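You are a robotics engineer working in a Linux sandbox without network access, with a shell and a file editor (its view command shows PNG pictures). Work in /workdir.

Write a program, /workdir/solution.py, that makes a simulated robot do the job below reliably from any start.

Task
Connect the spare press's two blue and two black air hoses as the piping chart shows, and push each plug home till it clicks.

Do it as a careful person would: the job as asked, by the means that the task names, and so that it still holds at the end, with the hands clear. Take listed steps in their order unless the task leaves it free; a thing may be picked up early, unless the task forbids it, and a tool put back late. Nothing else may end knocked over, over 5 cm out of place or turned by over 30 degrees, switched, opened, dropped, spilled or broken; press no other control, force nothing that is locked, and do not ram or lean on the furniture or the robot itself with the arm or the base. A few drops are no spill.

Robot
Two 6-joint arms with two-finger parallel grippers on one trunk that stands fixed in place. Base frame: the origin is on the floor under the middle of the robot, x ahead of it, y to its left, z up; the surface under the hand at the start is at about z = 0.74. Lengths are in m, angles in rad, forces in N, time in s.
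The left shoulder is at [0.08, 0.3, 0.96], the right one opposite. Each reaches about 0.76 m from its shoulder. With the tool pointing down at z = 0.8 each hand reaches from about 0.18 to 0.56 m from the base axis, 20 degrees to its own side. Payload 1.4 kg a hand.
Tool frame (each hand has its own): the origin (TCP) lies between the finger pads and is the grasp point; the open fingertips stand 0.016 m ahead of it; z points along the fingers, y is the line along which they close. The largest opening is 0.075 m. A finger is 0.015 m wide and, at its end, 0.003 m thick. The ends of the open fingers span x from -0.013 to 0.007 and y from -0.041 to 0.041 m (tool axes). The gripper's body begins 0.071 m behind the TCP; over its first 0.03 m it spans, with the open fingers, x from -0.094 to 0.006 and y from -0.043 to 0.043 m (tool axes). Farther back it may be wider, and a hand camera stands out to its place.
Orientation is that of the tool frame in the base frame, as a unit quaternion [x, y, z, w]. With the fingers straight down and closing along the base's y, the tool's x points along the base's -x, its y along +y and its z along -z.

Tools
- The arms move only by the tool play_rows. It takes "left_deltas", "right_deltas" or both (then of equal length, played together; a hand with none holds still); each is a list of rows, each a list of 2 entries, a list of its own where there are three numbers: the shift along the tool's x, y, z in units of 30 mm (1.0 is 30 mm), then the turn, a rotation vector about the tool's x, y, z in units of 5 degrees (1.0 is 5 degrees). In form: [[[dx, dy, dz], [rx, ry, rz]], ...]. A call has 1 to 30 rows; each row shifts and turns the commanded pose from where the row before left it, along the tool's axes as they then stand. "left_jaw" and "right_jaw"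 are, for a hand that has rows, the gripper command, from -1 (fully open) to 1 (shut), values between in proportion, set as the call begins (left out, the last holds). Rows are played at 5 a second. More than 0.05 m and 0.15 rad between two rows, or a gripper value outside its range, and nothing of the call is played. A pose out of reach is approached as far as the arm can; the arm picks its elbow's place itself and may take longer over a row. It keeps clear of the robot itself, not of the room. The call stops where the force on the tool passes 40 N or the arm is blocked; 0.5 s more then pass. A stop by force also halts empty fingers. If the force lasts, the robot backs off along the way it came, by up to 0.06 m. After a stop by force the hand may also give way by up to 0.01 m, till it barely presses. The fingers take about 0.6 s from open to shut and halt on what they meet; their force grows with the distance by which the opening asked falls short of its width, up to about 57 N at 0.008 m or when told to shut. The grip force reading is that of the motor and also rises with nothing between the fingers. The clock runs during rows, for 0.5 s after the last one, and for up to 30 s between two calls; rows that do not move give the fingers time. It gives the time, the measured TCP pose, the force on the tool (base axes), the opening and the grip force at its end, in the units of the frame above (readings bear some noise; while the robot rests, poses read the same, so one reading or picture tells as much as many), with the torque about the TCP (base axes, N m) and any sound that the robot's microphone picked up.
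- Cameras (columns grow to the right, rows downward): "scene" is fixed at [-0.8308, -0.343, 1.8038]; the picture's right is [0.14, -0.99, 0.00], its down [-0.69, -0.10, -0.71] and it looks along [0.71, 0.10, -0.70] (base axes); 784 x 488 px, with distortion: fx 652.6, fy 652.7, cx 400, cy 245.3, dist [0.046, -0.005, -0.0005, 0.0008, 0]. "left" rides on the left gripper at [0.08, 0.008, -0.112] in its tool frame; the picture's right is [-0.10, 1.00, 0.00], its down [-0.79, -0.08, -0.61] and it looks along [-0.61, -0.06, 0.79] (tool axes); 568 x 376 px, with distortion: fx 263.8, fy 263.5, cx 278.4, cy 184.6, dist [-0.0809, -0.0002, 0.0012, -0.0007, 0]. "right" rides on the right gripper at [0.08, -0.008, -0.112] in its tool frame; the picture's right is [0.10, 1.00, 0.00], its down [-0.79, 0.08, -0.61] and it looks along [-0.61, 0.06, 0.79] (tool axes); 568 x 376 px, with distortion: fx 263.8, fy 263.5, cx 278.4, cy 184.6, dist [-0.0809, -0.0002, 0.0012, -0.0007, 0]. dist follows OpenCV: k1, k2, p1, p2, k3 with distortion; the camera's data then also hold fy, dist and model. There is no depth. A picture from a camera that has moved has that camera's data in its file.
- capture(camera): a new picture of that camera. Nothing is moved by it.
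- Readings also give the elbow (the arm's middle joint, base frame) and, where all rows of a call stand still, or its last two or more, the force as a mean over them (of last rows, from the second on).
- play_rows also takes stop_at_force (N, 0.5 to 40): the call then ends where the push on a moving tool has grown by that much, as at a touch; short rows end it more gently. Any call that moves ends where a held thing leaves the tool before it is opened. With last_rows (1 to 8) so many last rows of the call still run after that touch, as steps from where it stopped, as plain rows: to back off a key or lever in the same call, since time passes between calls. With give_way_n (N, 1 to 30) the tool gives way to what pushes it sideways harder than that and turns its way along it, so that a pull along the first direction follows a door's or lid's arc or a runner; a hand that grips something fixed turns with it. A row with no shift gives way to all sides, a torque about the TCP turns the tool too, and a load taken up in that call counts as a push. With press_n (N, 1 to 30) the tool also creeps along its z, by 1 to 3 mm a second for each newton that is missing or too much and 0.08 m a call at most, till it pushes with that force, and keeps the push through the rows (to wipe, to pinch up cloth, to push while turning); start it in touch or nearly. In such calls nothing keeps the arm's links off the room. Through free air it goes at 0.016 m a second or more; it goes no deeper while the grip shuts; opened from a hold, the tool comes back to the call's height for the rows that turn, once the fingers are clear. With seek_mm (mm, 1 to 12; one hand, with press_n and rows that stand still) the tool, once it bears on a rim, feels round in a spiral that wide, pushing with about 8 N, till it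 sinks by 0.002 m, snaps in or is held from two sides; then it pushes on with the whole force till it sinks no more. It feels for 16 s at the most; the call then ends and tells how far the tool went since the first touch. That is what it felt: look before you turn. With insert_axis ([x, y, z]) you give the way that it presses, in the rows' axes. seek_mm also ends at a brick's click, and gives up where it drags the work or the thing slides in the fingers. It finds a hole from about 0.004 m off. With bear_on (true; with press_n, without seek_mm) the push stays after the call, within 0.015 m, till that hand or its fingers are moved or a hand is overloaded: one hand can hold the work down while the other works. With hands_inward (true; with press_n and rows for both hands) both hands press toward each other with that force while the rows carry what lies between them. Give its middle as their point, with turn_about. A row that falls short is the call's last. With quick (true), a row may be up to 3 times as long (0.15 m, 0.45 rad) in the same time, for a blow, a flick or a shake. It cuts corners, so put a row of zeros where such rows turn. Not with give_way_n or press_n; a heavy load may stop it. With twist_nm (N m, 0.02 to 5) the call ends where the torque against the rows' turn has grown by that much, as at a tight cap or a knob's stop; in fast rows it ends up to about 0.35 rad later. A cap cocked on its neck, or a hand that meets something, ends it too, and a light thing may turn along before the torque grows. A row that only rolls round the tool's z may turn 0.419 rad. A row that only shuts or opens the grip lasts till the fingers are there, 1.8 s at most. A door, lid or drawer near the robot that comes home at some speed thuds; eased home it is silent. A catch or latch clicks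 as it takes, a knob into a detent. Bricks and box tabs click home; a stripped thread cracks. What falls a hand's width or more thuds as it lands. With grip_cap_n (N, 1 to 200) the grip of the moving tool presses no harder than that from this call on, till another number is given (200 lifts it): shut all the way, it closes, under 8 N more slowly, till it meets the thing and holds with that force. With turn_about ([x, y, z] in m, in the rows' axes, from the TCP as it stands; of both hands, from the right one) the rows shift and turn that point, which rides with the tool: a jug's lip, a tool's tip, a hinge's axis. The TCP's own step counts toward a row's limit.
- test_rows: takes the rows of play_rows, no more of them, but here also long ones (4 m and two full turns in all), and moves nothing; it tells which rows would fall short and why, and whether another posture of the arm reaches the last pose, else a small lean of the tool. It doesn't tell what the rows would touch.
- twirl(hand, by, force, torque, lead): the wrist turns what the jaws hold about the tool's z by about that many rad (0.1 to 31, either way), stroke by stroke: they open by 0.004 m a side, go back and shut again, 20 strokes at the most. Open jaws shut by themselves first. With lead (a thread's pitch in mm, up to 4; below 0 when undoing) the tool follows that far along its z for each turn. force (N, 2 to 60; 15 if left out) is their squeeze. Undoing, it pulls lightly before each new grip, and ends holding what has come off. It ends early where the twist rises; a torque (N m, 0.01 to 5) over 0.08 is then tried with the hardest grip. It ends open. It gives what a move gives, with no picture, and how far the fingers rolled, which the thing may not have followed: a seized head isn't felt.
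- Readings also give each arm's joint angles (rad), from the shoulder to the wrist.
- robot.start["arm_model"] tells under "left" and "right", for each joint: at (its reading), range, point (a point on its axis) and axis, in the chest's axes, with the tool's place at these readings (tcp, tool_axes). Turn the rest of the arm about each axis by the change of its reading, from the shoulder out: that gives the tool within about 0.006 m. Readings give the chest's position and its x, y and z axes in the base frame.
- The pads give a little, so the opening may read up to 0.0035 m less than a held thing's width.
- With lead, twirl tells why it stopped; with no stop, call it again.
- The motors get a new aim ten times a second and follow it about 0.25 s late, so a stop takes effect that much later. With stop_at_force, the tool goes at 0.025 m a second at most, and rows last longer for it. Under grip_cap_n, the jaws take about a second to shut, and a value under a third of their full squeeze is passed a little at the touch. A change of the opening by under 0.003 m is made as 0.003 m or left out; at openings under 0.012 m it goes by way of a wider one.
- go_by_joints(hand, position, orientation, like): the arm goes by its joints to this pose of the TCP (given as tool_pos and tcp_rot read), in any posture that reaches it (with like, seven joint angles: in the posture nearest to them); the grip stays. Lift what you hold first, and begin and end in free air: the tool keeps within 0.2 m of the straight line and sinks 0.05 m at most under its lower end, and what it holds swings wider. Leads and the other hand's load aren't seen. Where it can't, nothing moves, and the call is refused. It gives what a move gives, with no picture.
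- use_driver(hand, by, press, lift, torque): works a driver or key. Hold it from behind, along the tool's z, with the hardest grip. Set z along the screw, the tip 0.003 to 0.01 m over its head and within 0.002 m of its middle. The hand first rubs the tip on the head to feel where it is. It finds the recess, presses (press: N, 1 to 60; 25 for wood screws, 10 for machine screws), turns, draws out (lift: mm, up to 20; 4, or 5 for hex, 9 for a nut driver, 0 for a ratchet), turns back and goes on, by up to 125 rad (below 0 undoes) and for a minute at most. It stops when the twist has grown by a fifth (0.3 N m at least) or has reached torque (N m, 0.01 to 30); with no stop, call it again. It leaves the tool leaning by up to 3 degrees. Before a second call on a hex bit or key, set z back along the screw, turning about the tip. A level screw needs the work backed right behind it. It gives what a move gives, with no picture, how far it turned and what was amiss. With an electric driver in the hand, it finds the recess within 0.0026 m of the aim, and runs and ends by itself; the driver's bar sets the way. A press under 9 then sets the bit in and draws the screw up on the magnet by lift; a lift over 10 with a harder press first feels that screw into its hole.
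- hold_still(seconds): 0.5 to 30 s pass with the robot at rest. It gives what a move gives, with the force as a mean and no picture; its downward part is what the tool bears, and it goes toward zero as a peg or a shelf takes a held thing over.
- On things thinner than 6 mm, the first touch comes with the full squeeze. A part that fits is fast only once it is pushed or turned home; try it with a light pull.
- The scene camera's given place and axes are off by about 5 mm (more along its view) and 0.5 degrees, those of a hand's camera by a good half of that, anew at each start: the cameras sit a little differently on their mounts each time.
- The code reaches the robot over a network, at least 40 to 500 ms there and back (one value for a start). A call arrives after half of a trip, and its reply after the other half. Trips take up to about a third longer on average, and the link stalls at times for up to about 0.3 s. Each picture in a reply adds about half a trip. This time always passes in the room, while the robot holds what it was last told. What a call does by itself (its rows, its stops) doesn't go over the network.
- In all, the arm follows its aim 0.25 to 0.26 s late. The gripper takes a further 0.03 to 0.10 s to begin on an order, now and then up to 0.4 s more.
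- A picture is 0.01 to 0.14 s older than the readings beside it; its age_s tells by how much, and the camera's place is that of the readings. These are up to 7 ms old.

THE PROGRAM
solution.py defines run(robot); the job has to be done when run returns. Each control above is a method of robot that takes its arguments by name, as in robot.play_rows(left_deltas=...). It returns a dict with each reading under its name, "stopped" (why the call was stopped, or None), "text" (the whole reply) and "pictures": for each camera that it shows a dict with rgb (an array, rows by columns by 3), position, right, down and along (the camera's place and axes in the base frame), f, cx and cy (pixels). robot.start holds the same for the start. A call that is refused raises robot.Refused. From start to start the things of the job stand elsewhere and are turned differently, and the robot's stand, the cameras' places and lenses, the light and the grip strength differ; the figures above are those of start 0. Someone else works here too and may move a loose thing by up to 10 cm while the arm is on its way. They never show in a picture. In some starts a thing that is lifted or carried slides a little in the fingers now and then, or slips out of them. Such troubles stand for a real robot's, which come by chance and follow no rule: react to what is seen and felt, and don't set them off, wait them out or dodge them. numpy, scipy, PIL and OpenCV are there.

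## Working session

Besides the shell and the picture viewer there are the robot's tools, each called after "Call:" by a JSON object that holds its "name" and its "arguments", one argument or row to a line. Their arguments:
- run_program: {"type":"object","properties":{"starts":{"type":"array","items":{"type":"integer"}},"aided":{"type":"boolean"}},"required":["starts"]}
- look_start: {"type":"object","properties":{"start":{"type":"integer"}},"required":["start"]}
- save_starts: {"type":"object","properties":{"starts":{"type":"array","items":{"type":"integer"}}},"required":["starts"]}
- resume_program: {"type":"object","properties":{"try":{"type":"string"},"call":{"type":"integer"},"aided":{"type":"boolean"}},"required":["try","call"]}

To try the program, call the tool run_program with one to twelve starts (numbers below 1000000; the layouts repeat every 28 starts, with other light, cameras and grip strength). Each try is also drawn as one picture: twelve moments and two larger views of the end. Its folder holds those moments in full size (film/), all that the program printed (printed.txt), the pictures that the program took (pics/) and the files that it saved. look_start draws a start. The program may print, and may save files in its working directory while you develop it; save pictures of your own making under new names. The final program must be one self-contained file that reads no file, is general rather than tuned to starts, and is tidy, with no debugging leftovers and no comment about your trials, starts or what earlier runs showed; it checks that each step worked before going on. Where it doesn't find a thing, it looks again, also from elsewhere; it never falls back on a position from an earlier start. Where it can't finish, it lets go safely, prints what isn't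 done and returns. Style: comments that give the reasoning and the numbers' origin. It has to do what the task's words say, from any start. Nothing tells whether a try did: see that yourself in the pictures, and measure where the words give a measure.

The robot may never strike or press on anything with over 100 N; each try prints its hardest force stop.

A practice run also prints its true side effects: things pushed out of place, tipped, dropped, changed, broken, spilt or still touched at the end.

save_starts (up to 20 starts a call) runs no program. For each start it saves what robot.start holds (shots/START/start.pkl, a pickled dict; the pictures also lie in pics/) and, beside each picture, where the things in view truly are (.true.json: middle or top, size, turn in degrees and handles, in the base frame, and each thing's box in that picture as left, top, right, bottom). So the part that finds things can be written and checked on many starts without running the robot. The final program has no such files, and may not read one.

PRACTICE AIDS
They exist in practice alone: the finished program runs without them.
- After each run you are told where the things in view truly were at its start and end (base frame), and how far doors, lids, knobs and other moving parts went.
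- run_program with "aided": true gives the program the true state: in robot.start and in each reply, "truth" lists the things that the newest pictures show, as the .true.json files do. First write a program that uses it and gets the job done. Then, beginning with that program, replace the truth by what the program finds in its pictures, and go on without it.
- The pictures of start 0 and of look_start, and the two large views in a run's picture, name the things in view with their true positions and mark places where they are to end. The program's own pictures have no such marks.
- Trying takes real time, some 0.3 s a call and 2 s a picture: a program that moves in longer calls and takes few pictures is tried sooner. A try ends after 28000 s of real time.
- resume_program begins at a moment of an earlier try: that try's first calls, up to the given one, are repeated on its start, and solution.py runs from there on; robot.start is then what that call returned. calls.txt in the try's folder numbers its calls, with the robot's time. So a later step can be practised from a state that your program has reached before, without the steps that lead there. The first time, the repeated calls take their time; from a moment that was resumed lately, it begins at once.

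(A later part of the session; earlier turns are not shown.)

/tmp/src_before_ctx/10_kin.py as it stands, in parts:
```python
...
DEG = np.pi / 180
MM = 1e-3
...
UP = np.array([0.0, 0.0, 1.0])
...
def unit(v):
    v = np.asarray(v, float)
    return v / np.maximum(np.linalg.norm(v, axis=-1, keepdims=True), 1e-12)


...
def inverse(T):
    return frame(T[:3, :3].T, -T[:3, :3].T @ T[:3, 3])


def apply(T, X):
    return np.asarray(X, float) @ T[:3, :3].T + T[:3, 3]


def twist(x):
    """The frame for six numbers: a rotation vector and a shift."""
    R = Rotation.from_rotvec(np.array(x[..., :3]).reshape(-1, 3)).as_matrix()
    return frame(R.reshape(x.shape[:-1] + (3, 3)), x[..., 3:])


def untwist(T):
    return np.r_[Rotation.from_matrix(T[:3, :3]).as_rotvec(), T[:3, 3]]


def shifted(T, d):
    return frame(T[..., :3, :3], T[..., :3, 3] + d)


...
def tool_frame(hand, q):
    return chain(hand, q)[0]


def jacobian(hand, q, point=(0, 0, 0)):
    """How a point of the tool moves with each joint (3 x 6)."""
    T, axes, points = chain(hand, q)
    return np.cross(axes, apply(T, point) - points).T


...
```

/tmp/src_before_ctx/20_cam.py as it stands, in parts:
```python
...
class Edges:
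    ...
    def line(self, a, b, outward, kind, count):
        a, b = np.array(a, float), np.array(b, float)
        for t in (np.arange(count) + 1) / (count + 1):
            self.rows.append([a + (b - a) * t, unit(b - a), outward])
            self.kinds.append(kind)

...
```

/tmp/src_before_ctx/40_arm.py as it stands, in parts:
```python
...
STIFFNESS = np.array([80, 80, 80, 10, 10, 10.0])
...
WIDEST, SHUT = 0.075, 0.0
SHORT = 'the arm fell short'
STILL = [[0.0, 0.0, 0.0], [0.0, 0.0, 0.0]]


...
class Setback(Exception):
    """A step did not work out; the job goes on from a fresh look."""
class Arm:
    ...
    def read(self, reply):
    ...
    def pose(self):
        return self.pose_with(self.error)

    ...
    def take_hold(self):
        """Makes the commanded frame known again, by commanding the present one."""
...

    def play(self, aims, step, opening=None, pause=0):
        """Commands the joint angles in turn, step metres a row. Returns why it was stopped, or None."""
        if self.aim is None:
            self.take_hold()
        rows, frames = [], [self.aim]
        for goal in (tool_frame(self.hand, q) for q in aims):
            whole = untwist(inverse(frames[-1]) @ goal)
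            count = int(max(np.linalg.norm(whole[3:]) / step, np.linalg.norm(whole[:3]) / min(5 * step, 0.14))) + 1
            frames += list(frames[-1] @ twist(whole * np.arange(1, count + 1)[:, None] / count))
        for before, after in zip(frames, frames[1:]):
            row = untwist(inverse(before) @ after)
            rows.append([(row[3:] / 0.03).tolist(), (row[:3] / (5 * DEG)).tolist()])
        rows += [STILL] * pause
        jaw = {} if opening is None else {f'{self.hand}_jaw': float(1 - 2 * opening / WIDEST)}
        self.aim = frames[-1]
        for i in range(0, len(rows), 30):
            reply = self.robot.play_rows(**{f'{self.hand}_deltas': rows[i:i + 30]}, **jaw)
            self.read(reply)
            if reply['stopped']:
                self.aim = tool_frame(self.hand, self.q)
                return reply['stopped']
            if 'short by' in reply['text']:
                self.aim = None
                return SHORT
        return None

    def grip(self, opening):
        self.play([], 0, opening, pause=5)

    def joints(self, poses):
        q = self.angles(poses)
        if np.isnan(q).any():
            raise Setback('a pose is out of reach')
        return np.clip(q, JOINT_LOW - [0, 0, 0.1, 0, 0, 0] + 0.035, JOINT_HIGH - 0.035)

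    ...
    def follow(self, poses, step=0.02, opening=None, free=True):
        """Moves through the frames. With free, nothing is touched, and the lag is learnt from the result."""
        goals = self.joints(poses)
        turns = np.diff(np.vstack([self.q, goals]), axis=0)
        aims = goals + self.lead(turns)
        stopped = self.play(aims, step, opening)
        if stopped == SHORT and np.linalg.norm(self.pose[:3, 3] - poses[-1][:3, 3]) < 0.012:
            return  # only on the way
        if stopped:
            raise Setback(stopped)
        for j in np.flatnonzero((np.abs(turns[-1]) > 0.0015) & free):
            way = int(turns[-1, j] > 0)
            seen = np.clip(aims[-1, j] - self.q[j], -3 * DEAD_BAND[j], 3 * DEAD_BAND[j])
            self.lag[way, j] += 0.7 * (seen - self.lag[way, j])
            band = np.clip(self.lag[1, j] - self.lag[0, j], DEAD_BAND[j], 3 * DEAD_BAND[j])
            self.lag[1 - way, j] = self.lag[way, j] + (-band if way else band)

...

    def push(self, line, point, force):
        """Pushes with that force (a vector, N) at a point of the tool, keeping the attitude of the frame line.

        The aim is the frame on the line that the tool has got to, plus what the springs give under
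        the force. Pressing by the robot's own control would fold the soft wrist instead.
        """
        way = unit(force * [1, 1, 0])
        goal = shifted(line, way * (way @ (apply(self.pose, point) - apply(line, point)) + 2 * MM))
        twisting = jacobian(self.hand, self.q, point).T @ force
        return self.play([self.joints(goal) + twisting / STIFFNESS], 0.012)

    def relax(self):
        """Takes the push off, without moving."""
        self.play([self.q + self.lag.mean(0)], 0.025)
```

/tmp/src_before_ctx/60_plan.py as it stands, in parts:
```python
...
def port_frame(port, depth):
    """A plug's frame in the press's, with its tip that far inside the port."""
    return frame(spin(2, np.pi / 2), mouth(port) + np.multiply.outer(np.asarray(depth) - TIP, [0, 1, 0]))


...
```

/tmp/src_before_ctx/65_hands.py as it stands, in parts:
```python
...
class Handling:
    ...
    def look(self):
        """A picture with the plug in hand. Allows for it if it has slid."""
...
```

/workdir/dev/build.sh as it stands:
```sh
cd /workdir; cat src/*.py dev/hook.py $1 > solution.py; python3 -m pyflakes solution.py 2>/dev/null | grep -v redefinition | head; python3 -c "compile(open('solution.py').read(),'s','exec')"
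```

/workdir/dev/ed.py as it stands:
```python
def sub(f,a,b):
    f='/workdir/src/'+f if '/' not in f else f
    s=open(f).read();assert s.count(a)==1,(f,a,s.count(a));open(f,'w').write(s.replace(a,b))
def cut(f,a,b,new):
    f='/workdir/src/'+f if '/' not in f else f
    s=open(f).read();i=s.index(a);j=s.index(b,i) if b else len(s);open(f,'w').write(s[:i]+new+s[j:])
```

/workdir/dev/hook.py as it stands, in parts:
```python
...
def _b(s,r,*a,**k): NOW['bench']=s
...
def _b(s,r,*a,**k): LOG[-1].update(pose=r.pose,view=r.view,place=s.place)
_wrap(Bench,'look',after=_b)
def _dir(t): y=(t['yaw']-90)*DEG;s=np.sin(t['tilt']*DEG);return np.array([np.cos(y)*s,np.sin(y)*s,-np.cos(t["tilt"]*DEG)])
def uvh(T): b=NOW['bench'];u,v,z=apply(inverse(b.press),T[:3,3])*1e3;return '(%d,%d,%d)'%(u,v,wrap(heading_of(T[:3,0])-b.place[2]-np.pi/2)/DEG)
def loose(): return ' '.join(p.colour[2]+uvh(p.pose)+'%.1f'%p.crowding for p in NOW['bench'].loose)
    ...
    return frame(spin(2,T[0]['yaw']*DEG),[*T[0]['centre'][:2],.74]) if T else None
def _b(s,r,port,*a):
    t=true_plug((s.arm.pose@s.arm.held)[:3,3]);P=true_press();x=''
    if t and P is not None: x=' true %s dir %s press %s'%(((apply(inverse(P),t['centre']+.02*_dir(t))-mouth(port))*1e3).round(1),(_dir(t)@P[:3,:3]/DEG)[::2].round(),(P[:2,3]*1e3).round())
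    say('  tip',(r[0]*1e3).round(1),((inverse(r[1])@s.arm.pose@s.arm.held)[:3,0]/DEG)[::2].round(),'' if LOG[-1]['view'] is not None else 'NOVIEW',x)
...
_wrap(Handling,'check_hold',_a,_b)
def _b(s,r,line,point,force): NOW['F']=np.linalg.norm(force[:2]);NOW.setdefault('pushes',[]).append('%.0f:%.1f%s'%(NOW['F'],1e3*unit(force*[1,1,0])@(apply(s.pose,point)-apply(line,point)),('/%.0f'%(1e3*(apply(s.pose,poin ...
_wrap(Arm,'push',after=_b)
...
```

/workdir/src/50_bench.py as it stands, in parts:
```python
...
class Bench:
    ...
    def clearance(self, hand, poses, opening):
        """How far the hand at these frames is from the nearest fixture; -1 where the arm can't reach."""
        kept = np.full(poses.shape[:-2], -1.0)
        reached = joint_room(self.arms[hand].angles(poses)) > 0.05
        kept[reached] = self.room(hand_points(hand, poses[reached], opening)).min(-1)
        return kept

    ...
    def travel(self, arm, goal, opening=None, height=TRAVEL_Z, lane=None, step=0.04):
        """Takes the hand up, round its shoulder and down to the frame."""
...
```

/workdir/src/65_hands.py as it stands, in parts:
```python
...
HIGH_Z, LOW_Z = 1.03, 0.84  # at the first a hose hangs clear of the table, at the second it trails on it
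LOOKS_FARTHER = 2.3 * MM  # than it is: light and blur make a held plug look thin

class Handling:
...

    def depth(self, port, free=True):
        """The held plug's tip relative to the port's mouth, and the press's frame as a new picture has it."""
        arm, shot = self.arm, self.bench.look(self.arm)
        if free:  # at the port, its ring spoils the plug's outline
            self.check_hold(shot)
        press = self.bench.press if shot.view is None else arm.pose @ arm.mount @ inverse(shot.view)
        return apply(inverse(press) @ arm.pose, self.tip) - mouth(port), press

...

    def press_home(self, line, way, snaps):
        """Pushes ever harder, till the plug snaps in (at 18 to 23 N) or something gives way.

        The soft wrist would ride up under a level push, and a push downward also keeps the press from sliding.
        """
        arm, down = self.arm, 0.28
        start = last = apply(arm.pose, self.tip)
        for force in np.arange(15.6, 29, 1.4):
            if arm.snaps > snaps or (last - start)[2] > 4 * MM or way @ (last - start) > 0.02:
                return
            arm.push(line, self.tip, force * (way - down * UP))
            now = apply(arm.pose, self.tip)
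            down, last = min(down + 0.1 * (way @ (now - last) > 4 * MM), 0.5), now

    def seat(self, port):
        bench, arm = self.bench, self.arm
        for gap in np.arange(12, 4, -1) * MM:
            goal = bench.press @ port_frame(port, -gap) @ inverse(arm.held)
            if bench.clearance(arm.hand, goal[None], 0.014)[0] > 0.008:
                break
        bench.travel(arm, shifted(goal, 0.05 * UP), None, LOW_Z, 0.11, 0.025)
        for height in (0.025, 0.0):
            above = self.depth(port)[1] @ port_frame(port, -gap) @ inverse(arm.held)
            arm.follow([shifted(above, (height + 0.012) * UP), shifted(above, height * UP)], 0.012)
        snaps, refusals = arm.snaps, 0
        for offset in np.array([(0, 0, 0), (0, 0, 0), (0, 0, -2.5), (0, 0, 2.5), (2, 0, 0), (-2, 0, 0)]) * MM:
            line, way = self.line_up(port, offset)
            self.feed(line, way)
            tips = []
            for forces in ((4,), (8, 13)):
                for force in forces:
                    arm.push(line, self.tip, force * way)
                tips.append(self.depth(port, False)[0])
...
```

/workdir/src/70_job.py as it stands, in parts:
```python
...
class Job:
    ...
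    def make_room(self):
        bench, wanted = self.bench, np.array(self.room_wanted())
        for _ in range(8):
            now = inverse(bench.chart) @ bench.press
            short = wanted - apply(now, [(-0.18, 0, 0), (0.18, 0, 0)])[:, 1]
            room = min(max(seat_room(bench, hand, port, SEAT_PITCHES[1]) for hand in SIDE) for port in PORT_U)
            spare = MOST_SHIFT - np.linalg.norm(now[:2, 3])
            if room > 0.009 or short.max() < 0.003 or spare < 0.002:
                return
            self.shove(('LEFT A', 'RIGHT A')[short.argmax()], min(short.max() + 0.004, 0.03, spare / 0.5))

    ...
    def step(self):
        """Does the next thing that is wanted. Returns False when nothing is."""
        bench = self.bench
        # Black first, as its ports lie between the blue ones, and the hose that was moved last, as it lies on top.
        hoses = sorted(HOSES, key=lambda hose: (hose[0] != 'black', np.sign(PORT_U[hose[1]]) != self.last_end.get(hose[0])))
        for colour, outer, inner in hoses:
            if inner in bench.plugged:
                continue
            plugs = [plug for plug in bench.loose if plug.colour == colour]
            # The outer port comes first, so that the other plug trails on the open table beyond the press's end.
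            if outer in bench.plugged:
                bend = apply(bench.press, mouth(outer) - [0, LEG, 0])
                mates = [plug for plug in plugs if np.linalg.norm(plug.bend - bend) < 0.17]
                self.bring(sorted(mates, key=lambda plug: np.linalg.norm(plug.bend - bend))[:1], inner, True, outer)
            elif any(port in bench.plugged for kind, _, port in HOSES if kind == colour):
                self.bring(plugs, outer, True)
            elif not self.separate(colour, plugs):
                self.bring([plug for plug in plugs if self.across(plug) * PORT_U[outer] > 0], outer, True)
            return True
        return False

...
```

Call:
{"name": "resume_program", "arguments": {
  "try": "031_start2",
  "call": 290,
  "aided": true
}}

```text
start 2: the program ran to its end; ended at 508 s after 11 calls; force stops 0; side effects: air hose black1 a is still touched; picture: runs/035_start2/film.png
truly, at the start (base frame, m): blue air hose middle [0.35, -0.299, 0.748]; blue hose plug middle [0.239, -0.319, 0.747], turned -90.0 degrees; blue hose plug middle [0.24, -0.276, 0.747], turned -92.0 degrees; blue air hose middle [0.419, -0.265, 0.746]; blue hose plug middle [0.34, -0.195, 0.747], turned -136.0 degrees; blue hose plug middle [0.314, -0.23, 0.747], turned -114.0 degrees; black air hose middle [0.276, 0.312, 0.744]; black hose plug middle [0.388, 0.296, 0.747], turned 69.0 degrees; black hose plug middle [0.375, 0.258, 0.747], turned 61.0 degrees; black air hose middle [0.393, 0.362, 0.744]; black hose plug middle [0.506, 0.377, 0.747], turned 85.0 degrees; black hose plug middle [0.503, 0.337, 0.747], turned 77.0 degrees; spare press middle [0.517, -0.001, 0.787], turned -87.0 degrees; piping chart middle [0.72, -0.017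, 0.873], turned -91.0 degrees
truly, at the end (base frame, m): blue air hose middle [0.35, -0.298, 0.748]; blue air hose middle [0.418, -0.266, 0.746]; blue hose plug middle [0.338, -0.196, 0.747], turned -138.0 degrees; blue hose plug middle [0.315, -0.229, 0.747], turned -114.0 degrees; black air hose middle [0.352, -0.103, 0.767]; black hose plug middle [0.45, -0.055, 0.786], turned -87.0 degrees; black hose plug middle [0.454, -0.144, 0.786], turned -88.0 degrees; black air hose middle [0.393, 0.362, 0.744]; black hose plug middle [0.506, 0.377, 0.747], turned 85.0 degrees; black hose plug middle [0.503, 0.337, 0.747], turned 77.0 degrees; spare press middle [0.518, -0.001, 0.787], turned -87.0 degrees; piping chart middle [0.72, -0.017, 0.873], turned -91.0 degrees
[ 0.1  3.9 -0.1] tilt 93 yaw -88.0 F [ -0.7 -11.6  -1.4]
21 3 0 stopped in row 13  dq [-2. -0.  1. -8. -2.  2.] [ 0.2  4.9 -0.1] tilt 93 yaw -88.0 F [ 0.3 -0.4 -0.7]
21 1 0 stopped in row 14  dq [ -2.  -1.   2. -11.  -2.   0.] [ 0.2  4.9 -0.1] tilt 93 yaw -88.0 F [ 0.6 -0.9 -1.1]
21 -1 0 stopped in row 15  dq [ -2.  -2.   4. -13.  -2.   0.] [ 0.2  4.9 -0.1] tilt 93 yaw -88.0 F [ 0.3 -0.8 -0.8]
21 -3 0 stopped in row 16 SNAP dq [ -4.  -2.   5. -29.  -7.  -1.] [-0.6  9.   0.9] tilt 92 yaw -87.0 F [-0.3 -1.1  0.5]
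```

```bash
cd /workdir && cat > /tmp/e2.py <<'EOF'
exec(open('/workdir/dev/ed.py').read())
A='40_arm.py'
cut(A,"    def play(self, aims","    def grip(self",'''    def play(self, aims, step, opening=None, pause=0):
        """Commands the joint angles in turn, step metres a row. Returns why it was stopped, or None."""
        goals = [tool_frame(self.hand, q) for q in aims]
        jaw = {} if opening is None else {f'{self.hand}_jaw': float(1 - 2 * opening / WIDEST)}
        while True:
            # The robot itself drops a command that lies 0.2 m off.
            if self.aim is None or np.linalg.norm((self.aim - tool_frame(self.hand, self.q))[:3, 3]) > 0.19:
                self.take_hold()
            frames = [self.aim]
            for goal in goals:
                whole = untwist(inverse(frames[-1]) @ goal)
                count = int(max(np.linalg.norm(whole[3:]) / step, np.linalg.norm(whole[:3]) / min(5 * step, 0.14))) + 1
                frames += list(frames[-1] @ twist(whole * np.arange(1, count + 1)[:, None] / count))
            frames, goals = frames[:31] + frames[-1:] * pause, frames[31:]
            rows = [untwist(inverse(before) @ after) for before, after in zip(frames, frames[1:])]
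            rows = [[(row[3:] / 0.03).tolist(), (row[:3] / (5 * DEG)).tolist()] for row in rows]
            reply = self.robot.play_rows(**{f'{self.hand}_deltas': rows}, **jaw)
            self.read(reply)
            if reply['stopped']:
                self.aim = tool_frame(self.hand, self.q)
                return reply['stopped']
            self.aim = None if 'short by' in reply['text'] else frames[-1]
            if not goals:
                return SHORT if self.aim is None else None

''')
sub(A,"STILL = [[0.0, 0.0, 0.0], [0.0, 0.0, 0.0]]\n","")
sub(A,'''        if stopped == SHORT and np.linalg.norm(self.pose[:3, 3] - poses[-1][:3, 3]) < 0.012:
            return  # only on the way
''','''        if stopped == SHORT:  # maybe only on the way
            stopped = self.play(aims[-1:], step)
            if stopped in (None, SHORT) and np.linalg.norm(self.pose[:3, 3] - poses[-1][:3, 3]) < 0.012:
                return
''')
cut(A,"    def push(self, line","    def relax",'''    def push(self, line, point, *forces):
        """Pushes with these forces in turn (vectors, N) at a point of the tool, keeping the attitude of the frame line.

        The aim is the frame on the line that the tool has got to, plus what the springs give under
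        the force. Pressing by the robot's own control would fold the soft wrist instead.
        """
        way = unit(forces[-1] * [1, 1, 0])
        goal = shifted(line, way * (way @ (apply(self.pose, point) - apply(line, point)) + 2 * MM))
        return self.play(self.joints(goal) + np.array(forces) @ jacobian(self.hand, self.q, point) / STIFFNESS, 0.016)

''')
H='65_hands.py'
cut(H,"    def press_home(self","    def seat(self",'''    def press_home(self, line, way, snaps):
        """Pushes ever harder, till the plug snaps in or something gives way."""
        arm = self.arm
        start = now = apply(arm.pose, self.tip)
        for force, down, aside in PUSHES:
            if arm.snaps > snaps or way @ (now - start) > 0.015:
                return
            # Where the hand has ridden up or down, it is pushed back.
            down += np.clip(0.1 * (now - start)[2] / MM, -0.3, 0.3) * (abs((now - start)[2]) > 2 * MM)
            arm.push(line, self.tip, *[force * (way - down * UP + aside * np.cross(way, UP))] * 4, 13 * way)
            now = apply(arm.pose, self.tip)
            if abs((now - start)[2]) > 7 * MM:
                return

''')
sub(H,'''LOOKS_FARTHER =''','''# A plug snaps in at 18 to 23 N, unless it is cocked in the bore; so the push also leans every way, as one would
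# wiggle it. Force, and the shares downward and aside. Downward comes first: it also keeps the press from sliding.
PUSHES = ((17, 0.25, 0), (18.5, 0.25, 0), (20, 0.25, 0), (21.5, 0.28, 0), (21.5, 0.1, 0), (23, 0.3, 0), (22, -0.1, 0),
          (24, 0.42, 0), (24, 0.15, 0.14), (24, 0.15, -0.14), (24, -0.2, 0), (27, 0.28, 0), (27, 0.05, 0))
LOOKS_FARTHER =''')
J='70_job.py'
sub(J,"np.linalg.norm(plug.bend - bend) < 0.17]","np.linalg.norm(plug.bend - bend) < 0.24]")
sub(J,"short.max() < 0.003 or spare < 0.002:","short.max() < 0.003 or spare < 0.004:")
D='/workdir/dev/hook.py'
sub(D,"def _b(s,r,line,point,force):","def _b(s,r,line,point,force,*a):")
EOF
python3 /tmp/e2.py && sh dev/build.sh
```

```text
(no output)
```

```bash
cd /workdir && cat > /tmp/e3.py <<'EOF'
exec(open('/workdir/dev/ed.py').read())
H='65_hands.py'
cut(H,"    def seat(self, port):","        snaps, refusals = arm.snaps, 0",'''    def approach(self, port):
        """Brings the plug down in front of the port, looking on the way."""
        bench, arm = self.bench, self.arm
        for _ in range(3):
            for gap in np.arange(12, 4, -1) * MM:
                goal = bench.press @ port_frame(port, -gap) @ inverse(arm.held)
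                if bench.clearance(arm.hand, goal[None], 0.014)[0] > 0.008:
                    break
            bench.travel(arm, shifted(goal, 0.05 * UP), None, LOW_Z, 0.11, 0.025)
            tip, press = self.depth(port, search=True)
            if arm.shot.view is not None and np.linalg.norm(tip - [0, -gap, 0.05]) < 0.025:
                break
        else:
            raise Setback('the port is not where it was')
        for height in (0.025, 0.0):
            above = press @ port_frame(port, -gap) @ inverse(arm.held)
            arm.follow([shifted(above, (height + 0.012) * UP), shifted(above, height * UP)], 0.012)
            if height:
                _, press = self.depth(port)

    def seat(self, port):
        bench, arm = self.bench, self.arm
        self.approach(port)
''')
sub(H,"def depth(self, port, free=True):","def depth(self, port, free=True, search=False):")
sub(H,"self.arm, self.bench.look(self.arm)\n        if free","self.arm, self.bench.look(self.arm, search)\n        if free")
D='/workdir/dev/hook.py'
sub(D,"def _b(s,r,port,*a):\n    t=true_plug","def _b(s,r,port,*a,**k):\n    t=true_plug")
sub(D,"def _dir(t): y=(t['yaw']-90)*DEG;s=np.sin(t['tilt']*DEG);return np.array([np.cos(y)*s,np.sin(y)*s,-np.cos(t[\"tilt\"]*DEG)])",
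"def _dir(t):\n    y=(t['yaw']-90)*DEG;s=np.sin(t['tilt']*DEG);d=np.array([np.cos(y)*s,np.sin(y)*s,-np.cos(t['tilt']*DEG)]);return d*np.sign(d@NOW['bench'].press[:3,1])")
EOF
python3 /tmp/e3.py && sh dev/build.sh; cat > dev/v.sh <<'EOF'
# v.sh RUN [from [to]]: short view of a log
awk -F'[][]' -v a=${2:-0} -v b=${3:-99999} '$2>=a && $2<=b' /workdir/runs/$1/log.txt | grep -v "  fed\|choose\|  tip\|heard: snap" | sed 's/ w 0.01.*crowd/ crowd/; s/openings.*//' | cut -c1-${W:-190}
EOF
```

```text
(no output)
```

Call:
{"name": "run_program", "arguments": {
  "starts": [2,13,3,6,1,7,5,9],
  "aided": true
}}

```text
start 2: the program ran to its end; ended at 2002 s after 1319 calls; force stops 0; side effects: none; picture: runs/036_start2/film.png
truly, at the start (base frame, m): blue air hose middle [0.35, -0.299, 0.748]; blue hose plug middle [0.239, -0.319, 0.747], turned -90.0 degrees; blue hose plug middle [0.24, -0.276, 0.747], turned -92.0 degrees; blue air hose middle [0.419, -0.265, 0.746]; blue hose plug middle [0.34, -0.195, 0.747], turned -136.0 degrees; blue hose plug middle [0.314, -0.23, 0.747], turned -114.0 degrees; black air hose middle [0.276, 0.312, 0.744]; black hose plug middle [0.388, 0.296, 0.747], turned 69.0 degrees; black hose plug middle [0.375, 0.258, 0.747], turned 61.0 degrees; black air hose middle [0.393, 0.362, 0.744]; black hose plug middle [0.506, 0.377, 0.747], turned 85.0 degrees; black hose plug middle [0.503, 0.337, 0.747], turned 77.0 degrees; spare press middle [0.517, -0.001, 0.787], turned -87.0 degrees; piping chart middle [0.72, -0.017, 0.873], turned -91.0 degrees
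truly, at the end (base frame, m): blue air hose middle [0.346, 0.104, 0.778]; blue hose plug middle [0.439, 0.175, 0.786], turned -86.0 degrees; blue hose plug middle [0.445, 0.048, 0.786], turned -94.0 degrees; blue air hose middle [0.368, -0.088, 0.781]; blue hose plug middle [0.447, 0.012, 0.786], turned -84.0 degrees; blue hose plug middle [0.456, -0.183, 0.786], turned -93.0 degrees; black air hose middle [0.353, 0.052, 0.772]; black hose plug middle [0.448, -0.02, 0.785], turned 84.0 degrees; black hose plug middle [0.441, 0.135, 0.785], turned 96.0 degrees; black air hose middle [0.352, -0.098, 0.766]; black hose plug middle [0.45, -0.056, 0.785], turned -85.0 degrees; black hose plug middle [0.454, -0.143, 0.786], turned -92.0 degrees
a pose is out of reach
a pose is out of reach
the plug is not where it was
the fingers hold no plug, or more than one
the plug does not go into port LEFT A
plugged ['1', '2', '3', '4', 'LEFT A', 'LEFT B', 'RIGHT A', 'RIGHT B'] cpu 77

start 13: the program ran to its end; ended at 1280 s after 870 calls; force stops 0; side effects: none; picture: runs/036_start13/film.png
truly, at the start (base frame, m): blue air hose middle [0.359, 0.106, 0.744]; blue hose plug middle [0.292, 0.014, 0.747], turned -49.0 degrees; blue hose plug middle [0.263, 0.046, 0.747], turned -57.0 degrees; blue air hose middle [0.449, 0.292, 0.748]; blue hose plug middle [0.435, 0.18, 0.747], turned -20.0 degrees; blue hose plug middle [0.394, 0.194, 0.748], turned -31.0 degrees; black air hose middle [-0.085, 0.635, 0.744]; black hose plug middle [-0.021, 0.729, 0.747], turned 133.0 degrees; black hose plug middle [0.008, 0.699, 0.747], turned 125.0 degrees; black air hose middle [-0.031, 0.554, 0.744]; black hose plug middle [0.042, 0.641, 0.747], turned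 126.0 degrees; black hose plug middle [0.068, 0.608, 0.747], turned 118.0 degrees; spare press middle [0.247, 0.447, 0.787], turned -49.0 degrees; piping chart middle [0.459, 0.595, 0.873], turned -44.0 degrees
truly, at the end (base frame, m): blue air hose middle [0.367, 0.096, 0.744]; blue hose plug middle [0.291, 0.014, 0.747], turned -58.0 degrees; blue hose plug middle [0.26, 0.051, 0.747], turned -67.0 degrees; blue air hose middle [0.059, 0.595, 0.759]; blue hose plug middle [0.153, 0.54, 0.792], turned 30.0 degrees; blue hose plug middle [0.146, 0.666, 0.747], turned 120.0 degrees; black air hose middle [0.143, 0.475, 0.77]; black hose plug middle [0.26, 0.461, 0.786], turned 120.0 degrees; black hose plug middle [0.175, 0.591, 0.785], turned 126.0 degrees; black air hose middle [0.217, 0.339, 0.774]; black hose plug middle [0.326, 0.358, 0.786], turned 120.0 degrees; black hose plug middle [0.279, 0.432, 0.786], turned 123.0 degrees; spare press middle [0.31, 0.513, 0.787], turned -57.0 degrees; piping chart middle [0.479, 0.604, 0.873], turned -49.0 degrees
the plug does not go into port LEFT B
the fingers hold no plug, or more than one
the plug is not where it was
the plug is not where it was
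the plug is not where it was
the plug is not where it was
plugged ['3', '4', 'LEFT B', 'RIGHT B'] cpu 51

start 3: the program ran to its end; ended at 1633 s after 955 calls; force stops 0; side effects: none; picture: runs/036_start3/film.png
truly, at the start (base frame, m): blue air hose middle [-0.06, -0.519, 0.744]; blue hose plug middle [-0.172, -0.507, 0.747], turned -109.0 degrees; blue hose plug middle [-0.161, -0.467, 0.747], turned -117.0 degrees; blue air hose middle [0.088, -0.678, 0.744]; blue hose plug middle [0.022, -0.587, 0.747], turned -157.0 degrees; blue hose plug middle [0.059, -0.569, 0.747], turned -165.0 degrees; black air hose middle [0.493, -0.056, 0.744]; black hose plug middle [0.588, -0.12, 0.747], turned 43.0 degrees; black hose plug middle [0.558, -0.149, 0.747], turned 35.0 degrees; black air hose middle [0.415, -0.084, 0.744]; black hose plug middle [0.492, -0.168, 0.747], turned 30.0 degrees; black hose plug middle [0.457, -0.189, 0.747], turned 22.0 degrees; spare press middle [0.308, -0.402, 0.787], turned -130.0 degrees; piping chart middle [0.434, -0.576, 0.873], turned -134.0 degrees
truly, at the end (base frame, m): blue air hose middle [0.271, -0.266, 0.773]; blue hose plug middle [0.325, -0.366, 0.785], turned 56.0 degrees; blue hose plug middle [0.387, -0.254, 0.786], turned 62.0 degrees; blue air hose middle [0.217, -0.663, 0.747]; blue hose plug middle [0.105, -0.66, 0.747], turned -102.0 degrees; blue hose plug middle [0.108, -0.641, 0.748], turned -103.0 degrees; black air hose middle [0.249, -0.314, 0.775]; black hose plug middle [0.293, -0.425, 0.786], turned 56.0 degrees; black hose plug middle [0.367, -0.289, 0.785], turned 63.0 degrees; black air hose middle [0.164, -0.448, 0.775]; black hose plug middle [0.234, -0.534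, 0.786], turned 58.0 degrees; black hose plug middle [0.276, -0.457, 0.785], turned 62.0 degrees; spare press middle [0.362, -0.445, 0.787], turned -119.0 degrees; piping chart middle [0.51, -0.605, 0.873], turned -116.0 degrees
the plug does not go into port RIGHT B
the fingers hold no plug, or more than one
no plug can be taken
no plug can be taken
no plug can be taken
no plug can be taken
plugged ['1', '3', '4', 'LEFT A', 'LEFT B', 'RIGHT B'] cpu 54

start 6: the program ran to its end; ended at 1580 s after 1017 calls; force stops 0; side effects: none; picture: runs/036_start6/film.png
truly, at the start (base frame, m): blue air hose middle [0.332, -0.343, 0.744]; blue hose plug middle [0.22, -0.352, 0.747], turned -99.0 degrees; blue hose plug middle [0.224, -0.311, 0.747], turned -106.0 degrees; blue air hose middle [0.445, -0.302, 0.744]; blue hose plug middle [0.338, -0.264, 0.747], turned -123.0 degrees; blue hose plug middle [0.359, -0.228, 0.747], turned -131.0 degrees; black air hose middle [0.388, 0.409, 0.744]; black hose plug middle [0.5, 0.43, 0.747], turned 87.0 degrees; black hose plug middle [0.5, 0.389, 0.747], turned 80.0 degrees; black air hose middle [0.357, 0.318, 0.744]; black hose plug middle [0.47, 0.329, 0.747], turned 82.0 degrees; black hose plug middle [0.466, 0.287, 0.747], turned 74.0 degrees; spare press middle [0.495, 0.034, 0.787], turned -96.0 degrees
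truly, at the end (base frame, m): blue air hose middle [0.349, -0.041, 0.785]; blue hose plug middle [0.428, -0.144, 0.786], turned 82.0 degrees; blue hose plug middle [0.439, 0.051, 0.786], turned 89.0 degrees; blue air hose middle [0.348, 0.154, 0.772]; blue hose plug middle [0.447, 0.213, 0.786], turned -91.0 degrees; blue hose plug middle [0.44, 0.086, 0.786], turned -96.0 degrees; black air hose middle [0.331, -0.058, 0.772]; black hose plug middle [0.43, -0.105, 0.785], turned 81.0 degrees; black hose plug middle [0.435, -0.017, 0.785], turned 88.0 degrees; black air hose middle [0.349, 0.099, 0.772]; black hose plug middle [0.437, 0.018, 0.786], turned 81.0 degrees; black hose plug middle [0.444, 0.173, 0.785], turned 90.0 degrees; spare press middle [0.508, 0.031, 0.787], turned -93.0 degrees
the plug does not go into port 3
no plug can be taken
no plug can be taken
plugged ['1', '2', '3', '4', 'LEFT A', 'LEFT B', 'RIGHT A', 'RIGHT B'] cpu 60

start 1: the program ran to its end; ended at 825 s after 507 calls; force stops 1, the hardest at 40 N; side effects: none; picture: runs/036_start1/film.png
truly, at the start (base frame, m): blue air hose middle [0.4, 0.07, 0.744]; blue hose plug middle [0.344, -0.029, 0.747], turned -47.0 degrees; blue hose plug middle [0.314, -0.002, 0.747], turned -51.0 degrees; blue air hose middle [0.464, 0.17, 0.745]; blue hose plug middle [0.391, 0.084, 0.747], turned -53.0 degrees; blue hose plug middle [0.366, 0.116, 0.747], turned -61.0 degrees; black air hose middle [-0.085, 0.634, 0.746]; black hose plug middle [-0.022, 0.729, 0.747], turned 133.0 degrees; black hose plug middle [0.007, 0.7, 0.747], turned 125.0 degrees; black air hose middle [-0.041, 0.572, 0.744]; black hose plug middle [0.051, 0.639, 0.747], turned 112.0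 degrees; black hose plug middle [0.068, 0.601, 0.747], turned 105.0 degrees; spare press middle [0.278, 0.456, 0.787], turned -37.0 degrees; piping chart middle [0.438, 0.612, 0.873], turned -48.0 degrees
truly, at the end (base frame, m): blue air hose middle [0.4, 0.069, 0.744]; blue hose plug middle [0.344, -0.029, 0.747], turned -46.0 degrees; blue hose plug middle [0.314, -0.003, 0.747], turned -51.0 degrees; blue air hose middle [0.466, 0.168, 0.745]; blue hose plug middle [0.391, 0.084, 0.747], turned -54.0 degrees; blue hose plug middle [0.372, 0.109, 0.747], turned -59.0 degrees; black air hose middle [0.241, 0.281, 0.774]; black hose plug middle [0.343, 0.326, 0.786], turned 134.0 degrees; black hose plug middle [0.278, 0.386, 0.786], turned 138.0 degrees; black air hose middle [0.065, 0.435, 0.756]; black hose plug middle [0.138, 0.516, 0.785], turned 135.0 degrees; black hose plug middle [0.109, 0.535, 0.753], turned 148.0 degrees; spare press middle [0.289, 0.473, 0.787], turned -43.0 degrees; piping chart middle [0.438, 0.612, 0.873], turned -48.0 degrees
the fingers hold no plug, or more than one
the arm fell short
stopped in row 18 (left hand): the held thing left the tool; the commanded pose is now the measured one
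no plug can be taken
no plug can be taken
no plug can be taken
plugged ['4', 'LEFT B', 'RIGHT B'] cpu 34

start 7: the program ran to its end; ended at 1761 s after 1445 calls; force stops 1, the hardest at 40 N; side effects: none; picture: runs/036_start7/film.png
truly, at the start (base frame, m): blue air hose middle [0.337, -0.285, 0.744]; blue hose plug middle [0.229, -0.32, 0.747], turned -87.0 degrees; blue hose plug middle [0.224, -0.279, 0.747], turned -93.0 degrees; blue air hose middle [0.415, -0.319, 0.748]; blue hose plug middle [0.31, -0.363, 0.747], turned -80.0 degrees; blue hose plug middle [0.304, -0.327, 0.747], turned -81.0 degrees; black air hose middle [0.268, 0.375, 0.746]; black hose plug middle [0.369, 0.427, 0.747], turned 104.0 degrees; black hose plug middle [0.38, 0.388, 0.747], turned 96.0 degrees; black air hose middle [0.295, 0.311, 0.744]; black hose plug middle [0.405, 0.338, 0.747], turned 90.0 degrees; black hose plug middle [0.407, 0.297, 0.747], turned 83.0 degrees; spare press middle [0.49, 0.014, 0.787], turned -77.0 degrees
truly, at the end (base frame, m): blue air hose middle [0.358, 0.094, 0.775]; blue hose plug middle [0.467, 0.056, 0.786], turned 100.0 degrees; blue hose plug middle [0.437, 0.18, 0.786], turned 105.0 degrees; blue air hose middle [0.416, -0.092, 0.785]; blue hose plug middle [0.52, -0.168, 0.786], turned 99.0 degrees; blue hose plug middle [0.475, 0.022, 0.786], turned 105.0 degrees; black air hose middle [0.375, 0.043, 0.772]; black hose plug middle [0.482, -0.01, 0.786], turned 97.0 degrees; black hose plug middle [0.446, 0.14, 0.785], turned 107.0 degrees; black air hose middle [0.402, -0.113, 0.771]; black hose plug middle [0.511, -0.13, 0.785], turned 98.0 degrees; black hose plug middle [0.491, -0.045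, 0.785], turned 105.0 degrees; spare press middle [0.547, 0.022, 0.787], turned -76.0 degrees
the plug does not go into port 3
a pose is out of reach
the plug does not go into port LEFT A
the plug does not go into port RIGHT A
plugged ['1', '2', '3', '4', 'LEFT A', 'LEFT B', 'RIGHT A', 'RIGHT B'] cpu 73

start 5: the program ran to its end; ended at 1112 s after 645 calls; force stops 0; side effects: none; picture: runs/036_start5/film.png
truly, at the start (base frame, m): blue air hose middle [-0.079, -0.532, 0.745]; blue hose plug middle [-0.179, -0.479, 0.747], turned -131.0 degrees; blue hose plug middle [-0.153, -0.447, 0.747], turned -138.0 degrees; blue air hose middle [0.045, -0.657, 0.744]; blue hose plug middle [0.003, -0.552, 0.747], turned -171.0 degrees; blue hose plug middle [0.044, -0.544, 0.747], turned -179.0 degrees; black air hose middle [0.493, -0.056, 0.744]; black hose plug middle [0.587, -0.12, 0.747], turned 42.0 degrees; black hose plug middle [0.557, -0.15, 0.747], turned 34.0 degrees; black air hose middle [0.392, -0.084, 0.744]; black hose plug middle [0.486, -0.148, 0.747], turned 42.0 degrees; black hose plug middle [0.456, -0.177, 0.747], turned 34.0 degrees; spare press middle [0.325, -0.383, 0.787], turned -128.0 degrees; piping chart middle [0.483, -0.569, 0.873], turned -143.0 degrees
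truly, at the end (base frame, m): blue air hose middle [0.242, -0.087, 0.762]; blue hose plug middle [0.177, 0.038, 0.636], turned 165.0 degrees; blue hose plug middle [0.369, -0.23, 0.786], turned -110.0 degrees; blue air hose middle [0.05, -0.656, 0.744]; blue hose plug middle [0.016, -0.549, 0.747], turned -175.0 degrees; blue hose plug middle [0.043, -0.545, 0.747], turned -175.0 degrees; black air hose middle [0.242, -0.311, 0.777]; black hose plug middle [0.302, -0.415, 0.786], turned 66.0 degrees; black hose plug middle [0.355, -0.269, 0.785], turned 72.0 degrees; black air hose middle [0.179, -0.453, 0.774]; black hose plug middle [0.259, -0.53, 0.786], turned 64.0 degrees; black hose plug middle [0.29, -0.448, 0.786], turned 71.0 degrees
no plug can be taken
no plug can be taken
no plug can be taken
no plug can be taken
no plug can be taken
no plug can be taken
plugged ['3', '4', 'LEFT A', 'LEFT B', 'RIGHT B'] cpu 38

start 9: the program ran to its end; ended at 1532 s after 1025 calls; force stops 0; side effects: none; picture: runs/036_start9/film.png
truly, at the start (base frame, m): blue air hose middle [0.397, 0.055, 0.744]; blue hose plug middle [0.314, -0.021, 0.747], turned -60.0 degrees; blue hose plug middle [0.293, 0.013, 0.747], turned -68.0 degrees; blue air hose middle [0.365, 0.192, 0.744]; blue hose plug middle [0.359, 0.079, 0.747], turned -16.0 degrees; blue hose plug middle [0.319, 0.089, 0.747], turned -25.0 degrees; black air hose middle [-0.161, 0.597, 0.744]; black hose plug middle [-0.073, 0.669, 0.747], turned 117.0 degrees; black hose plug middle [-0.054, 0.633, 0.747], turned 109.0 degrees; black air hose middle [-0.062, 0.566, 0.744]; black hose plug middle [0.01, 0.654, 0.747], turned 128.0 degrees; black hose plug middle [0.036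, 0.622, 0.747], turned 120.0 degrees; spare press middle [0.239, 0.46, 0.787], turned -53.0 degrees; piping chart middle [0.443, 0.583, 0.873], turned -45.0 degrees
truly, at the end (base frame, m): blue air hose middle [0.209, 0.33, 0.785]; blue hose plug middle [0.336, 0.304, 0.786], turned 123.0 degrees; blue hose plug middle [0.216, 0.459, 0.786], turned 130.0 degrees; blue air hose middle [0.082, 0.478, 0.769]; blue hose plug middle [0.194, 0.487, 0.786], turned 124.0 degrees; blue hose plug middle [0.116, 0.587, 0.786], turned 129.0 degrees; black air hose middle [0.205, 0.307, 0.771]; black hose plug middle [0.311, 0.336, 0.785], turned 123.0 degrees; black hose plug middle [0.258, 0.405, 0.786], turned 129.0 degrees; black air hose middle [0.117, 0.439, 0.772]; black hose plug middle [0.236, 0.433, 0.785], turned 123.0 degrees; black hose plug middle [0.141, 0.555, 0.785], turned 130.0 degrees; spare press middle [0.282, 0.489, 0.787], turned -52.0 degrees; piping chart middle [0.443, 0.583, 0.873], turned -45.0 degrees
the plug does not go into port 4
the arm fell short
plugged ['1', '2', '3', '4', 'LEFT A', 'LEFT B', 'RIGHT A', 'RIGHT B'] cpu 51
```

```bash
cd /workdir; for s in 13 3 7; do echo "== $s"; sh dev/v.sh 036_start$s | grep "pushes\|seat\|shoved\|SETBACK\|SLID" | cut -c1-210; done
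```

```text
== 13
[35]   pushes 4:1.3/1 9:2.6/1 13:3.7/1 13:3.9/1 14:4.1/1 15:4.4/1 16:4.6/1 17:4.9/1 17:5.7/1 18:6.6/1 19:9.2/2 19:12.4/2 19:17.1/3 19:27.6/4 19:32.8/4 19:41.2/5
[39] shoved RIGHT A 0.03 F 18.6067 moved [ 5.6  1.7 18.3] err [-1.2  3.3] room [13, 3, -13, -12, 10, 13, 13, 13]
[61]   pushes 4:0.5/-1 9:2.4/-0 13:3.7/-0 13:3.8/-0 14:4.2/-0 15:4.6/0 16:4.9/0 16:5.3/-0 17:6.4/0 18:9.6/1 18:13.4/1 18:27.3/2 17:27.2/2 18:29.7/2 18:31.4/2 18:34.4/3 19:37.3/3
[66] shoved LEFT A 0.03 F 18.5253 moved [ 0.3  0.7 34.4] err [0.3 1.5] room [13, 13, 0, -3, 10, 13, 13, 13]
[83]   pushes 4:1.1/-0 9:2.7/-0 13:3.6/0 13:3.7/-0 14:3.9/-0 15:4.1/-0 16:4.9/0 16:5.2/0 17:6.1/1 18:8.3/1 18:10.8/1 19:31.5/3
[88] shoved RIGHT A 0.0112 F 18.61 moved [ 4.4  0.3 49.3] err [0.3 3.5] room [13, 13, 5, 13, 13, 13, 13, 13]
[193] seat RIGHT B
[217]   pushes 4:4.4/-0 8:6.0/-0 13:8.3/1 17:10.2/0 18:11.0/0 20:15.3/0
[253] seat 4
[285]   pushes 4:3.7/-0 8:6.4/0 13:9.6/0 17:9.9/0 18:10.0/0 20:10.3/0 21:14.5/0
[328] seat LEFT B
[359]   pushes 4:3.3/0 8:6.4/0 13:5.5/-0B 17:5.9/-0B 18:6.0/-0B 20:5.7/-0B 21:6.5/-0B 21:9.6/0B 23:16.3/1 22:57.1/6
[363]   SLID [ 0.   8.5 -0.7  1.3 -0.  -0.9]
[389]   pushes 4:5.5/0 8:6.9/1 13:8.8/1
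[412]   pushes 4:3.8/-0 8:6.5/-0 13:8.4/0 17:8.5/0 18:8.5/0 20:8.6/-0 21:8.6/-0 21:14.0/0 23:14.2/-0 22:56.1/7
[416] SETBACK the plug does not go into port LEFT B ['run', 'run', 'step', 'bring', 'seat'] 
[463] seat LEFT B
[487]   pushes 4:4.7/-0 8:7.0/-0 13:3.8/-1B
[503]   pushes 4:1.7/-0 8:3.2/-0 13:5.3/0
[530]   pushes 4:1.1/-1 8:2.9/-0 13:4.5/0
[564]   pushes 4:3.1/-1 8:6.2/-1 13:9.8/-1 17:11.2/-1 18:11.4/-1 20:13.7/-1 21:13.8/-1 21:18.5/-0 23:18.7/-1
[621] seat 3
[647]   pushes 4:2.9/1 8:4.1/2 13:3.3/-1B
[673]   pushes 4:2.7/0 8:5.1/0 13:4.1/-0B 17:4.6/-0B 18:4.5/-0B 20:4.6/-0B 21:5.0/-0B 21:9.4/1 23:5.9/0B 22:10.0/2B
[754] SETBACK the fingers hold no plug, or more than one ['run', 'run', 'step', 'bring', 'take'] 
[782] SETBACK the plug is not where it was ['run', 'run', 'step', 'bring', 'take'] 
[810] SETBACK the plug is not where it was ['run', 'run', 'step', 'bring', 'take'] 
[838] SETBACK the plug is not where it was ['run', 'run', 'step', 'bring', 'take'] 
[865] SETBACK the plug is not where it was ['run', 'run', 'step', 'bring', 'take'] 
== 3
[35]   pushes 4:2.9/1 9:4.3/1 13:5.2/1 13:5.2/0 14:5.5/0 15:5.7/1 16:5.8/0 17:6.0/0 17:7.3/1 18:8.5/1 19:11.4/1 19:16.9/2 19:20.9/3 19:25.6/3 19:31.8/4 19:35.1/4 19:38.2/4
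[39] shoved RIGHT A 0.03 F 19.0113 moved [ 4.9 -0.2 19. ] err [1.5 2.4] room [13, 13, 13, 13, 13, 9, 3, 13]
[58]   pushes 4:2.4/1 9:4.0/1 13:4.9/1 13:5.0/1 14:5.1/1 15:5.4/1 16:5.6/1 17:6.4/1 17:8.3/2 18:14.9/2 18:16.9/2 18:20.2/3 18:21.1/3 19:37.4/4
[63] shoved RIGHT A 0.0177 F 18.6198 moved [ 9.8 -0.3 35.5] err [2.1 2.7] room [13, 13, 13, 13, 13, 13, 13, 13]
[155] seat RIGHT B
[197]   pushes 4:3.4/-0 8:5.6/0 13:9.0/0 17:9.4/0 18:9.6/0 20:9.9/-0 21:10.0/-0 21:10.2/-0 23:10.3/-0 22:13.5/1 24:13.6/1 24:10.7/1B 24:17.5/2 24:86.8/14
[201]   SLID [ 0.  11.5  0.   1.7 -0.1 -2.3]
[221]   pushes 4:6.0/-2 8:6.9/-1 13:8.4/-1
[251]   pushes 4:6.7/-0 8:8.0/-0 13:9.3/0
[268]   pushes 4:1.7/-1 8:2.8/-1 13:4.4/-1
[288]   pushes 4:1.0/-0 8:2.2/-0 13:3.5/0
[309]   pushes 4:1.2/-1 8:2.5/-0 13:3.6/0
[312] SETBACK the plug does not go into port RIGHT B ['run', 'run', 'step', 'bring', 'seat'] 
[361] seat RIGHT B
[382]   pushes 4:3.1/-0 8:6.1/-0 13:9.8/0 17:10.9/-0 18:15.1/0
[414] seat 4
[447]   pushes 4:5.5/-0 8:7.9/0 13:10.9/0 17:12.1/0 18:12.2/-0 20:16.3/-0
[503] seat LEFT B
[538]   pushes 4:3.0/0 8:5.0/1 13:8.2/1 17:8.7/1 18:9.0/1 20:9.2/1 21:9.2/1 21:9.4/1 23:9.6/1 22:38.5/6
[574] seat 3
[599]   pushes 4:4.9/0 8:7.1/0 13:6.8/-0B 17:7.2/-0B 18:8.0/-0B 20:8.1/-0B 21:16.0/2
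[725] seat LEFT A
[755]   pushes 4:3.2/1 8:5.4/1 13:8.4/1 17:9.8/1 18:14.0/1
[786] seat 1
[817]   pushes 4:3.0/-0 8:5.8/0 13:8.9/0 17:10.0/0 18:10.2/0 20:13.9/0
[882] SETBACK the fingers hold no plug, or more than one ['run', 'run', 'step', 'bring', 'take'] 
== 7
[106] seat RIGHT B
[126]   pushes 4:2.4/-3 8:3.7/-2 13:1.7/-3B
[149]   pushes 4:2.3/2 8:4.8/2 13:8.3/2 17:9.1/2 18:9.4/2 20:13.3/2
[181] seat 4
[213]   pushes 4:5.2/0 8:7.4/0 13:10.4/1 17:11.7/0 18:11.9/0 20:15.8/0
[254] seat LEFT B
[284]   pushes 4:3.5/-1 8:7.0/-1 13:10.7/-1 17:11.7/-1 18:12.0/-1 20:16.0/-1
[321] seat 3
[365]   pushes 4:4.0/-2 8:7.5/-2 13:11.2/-2 17:11.4/-2 18:11.5/-2 20:11.8/-2 21:11.8/-2 21:12.1/-2 23:12.3/-2 22:12.5/-2 24:12.6/-3 24:12.0/-2 24:13.0/-3 24:12.6/-2 27:12.7/-2 27:12.8/-2
[369]   SLID [  0.  -16.7  -1.2   0.4  -0.6   2.4]
[404]   pushes 4:-4.2/-1 8:4.3/-1 13:9.2/1 17:9.7/2 18:9.7/2 20:9.8/2 21:9.8/2 21:10.1/2 23:12.6/5 22:12.8/5 24:12.8/5 24:12.5/5 24:13.1/5 24:12.9/5 27:9.2/5B 27:13.4/5
[408]   SLID [ 0.  -1.4  0.3  0.6 -0.  -1.7]
[408] SETBACK the plug does not go into port 3 ['run', 'run', 'step', 'bring', 'seat'] 
[474] seat 3
[505]   pushes 4:3.2/2 8:4.8/2 13:7.0/2
[527]   pushes 4:4.7/0 8:8.4/-0 13:12.2/-0 17:13.5/-0 18:17.2/-1
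[587] SETBACK a pose is out of reach ['lay', 'travel', 'follow', 'joints'] 
[757] seat LEFT A
[778]   pushes 4:1.6/-0 8:3.3/-0 13:5.0/0
[799]   pushes 4:2.3/-0 8:3.8/0 13:5.5/0
[823]   pushes 4:0.8/-1 8:1.9/-0 13:3.7/-0
[856]   pushes 4:2.4/0 8:5.5/-1 13:9.0/-1 17:10.1/-1 18:10.2/-1 20:10.3/-1 21:10.3/-1 21:28.3/-0
[860]   SLID [-0.  -1.1  0.2  1.  -0.  -0.3]
[882]   pushes 4:3.3/1 8:4.8/1 13:6.6/1
[917]   pushes 4:3.8/2 8:6.2/2 13:9.6/2 17:10.4/3 18:10.5/3 20:10.5/3 21:10.6/3 21:13.5/3 23:13.7/2 22:44.4/5
[921]   SLID [ 0.  -3.3 -0.6  1.7 -0.5 -0.3]
[921] SETBACK the plug does not go into port LEFT A ['run', 'run', 'step', 'bring', 'seat'] 
[974] seat LEFT A
[1007]   pushes 4:4.2/0 8:6.4/0 13:9.5/1 17:10.9/0 18:15.2/1
[1039] seat 1
[1066]   pushes 4:2.1/-1 8:3.6/-2 13:5.3/-1
[1093]   pushes 4:3.8/0 8:6.3/0 13:10.0/1 17:11.3/0 18:15.1/1
[1169] seat RIGHT A
[1204]   pushes 4:0.2/1 8:2.6/2 13:5.0/2 17:5.2/2 18:5.6/1 20:5.9/0 21:6.0/0 21:8.5/1 23:9.5/-3 22:55.5/14
[1208]   SLID [-0.  13.6  0.1 -4.2 -0.1  1.8]
[1238]   pushes 4:41.1/17 8:57.4/16 13:59.9/15 17:60.5/1
[1242]   SLID [-0.   6.5 -0.1 -7.  -0.3  2.1]
[1242] SETBACK the plug does not go into port RIGHT A ['run', 'run', 'step', 'bring', 'seat'] 
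[1292] seat RIGHT A
[1323]   pushes 4:2.0/3 8:3.0/3 13:4.4/4
[1356]   pushes 4:2.8/2 8:5.0/2 13:8.6/3 17:9.3/1 18:9.7/1 20:9.8/0 21:8.5/-0B 21:22.2/3B
[1392] seat 2
[1428]   pushes 4:4.7/-1 8:6.4/-1 13:9.7/-0 17:7.2/-2B 18:7.2/-2B 20:7.4/-2B 21:15.0/-1
```

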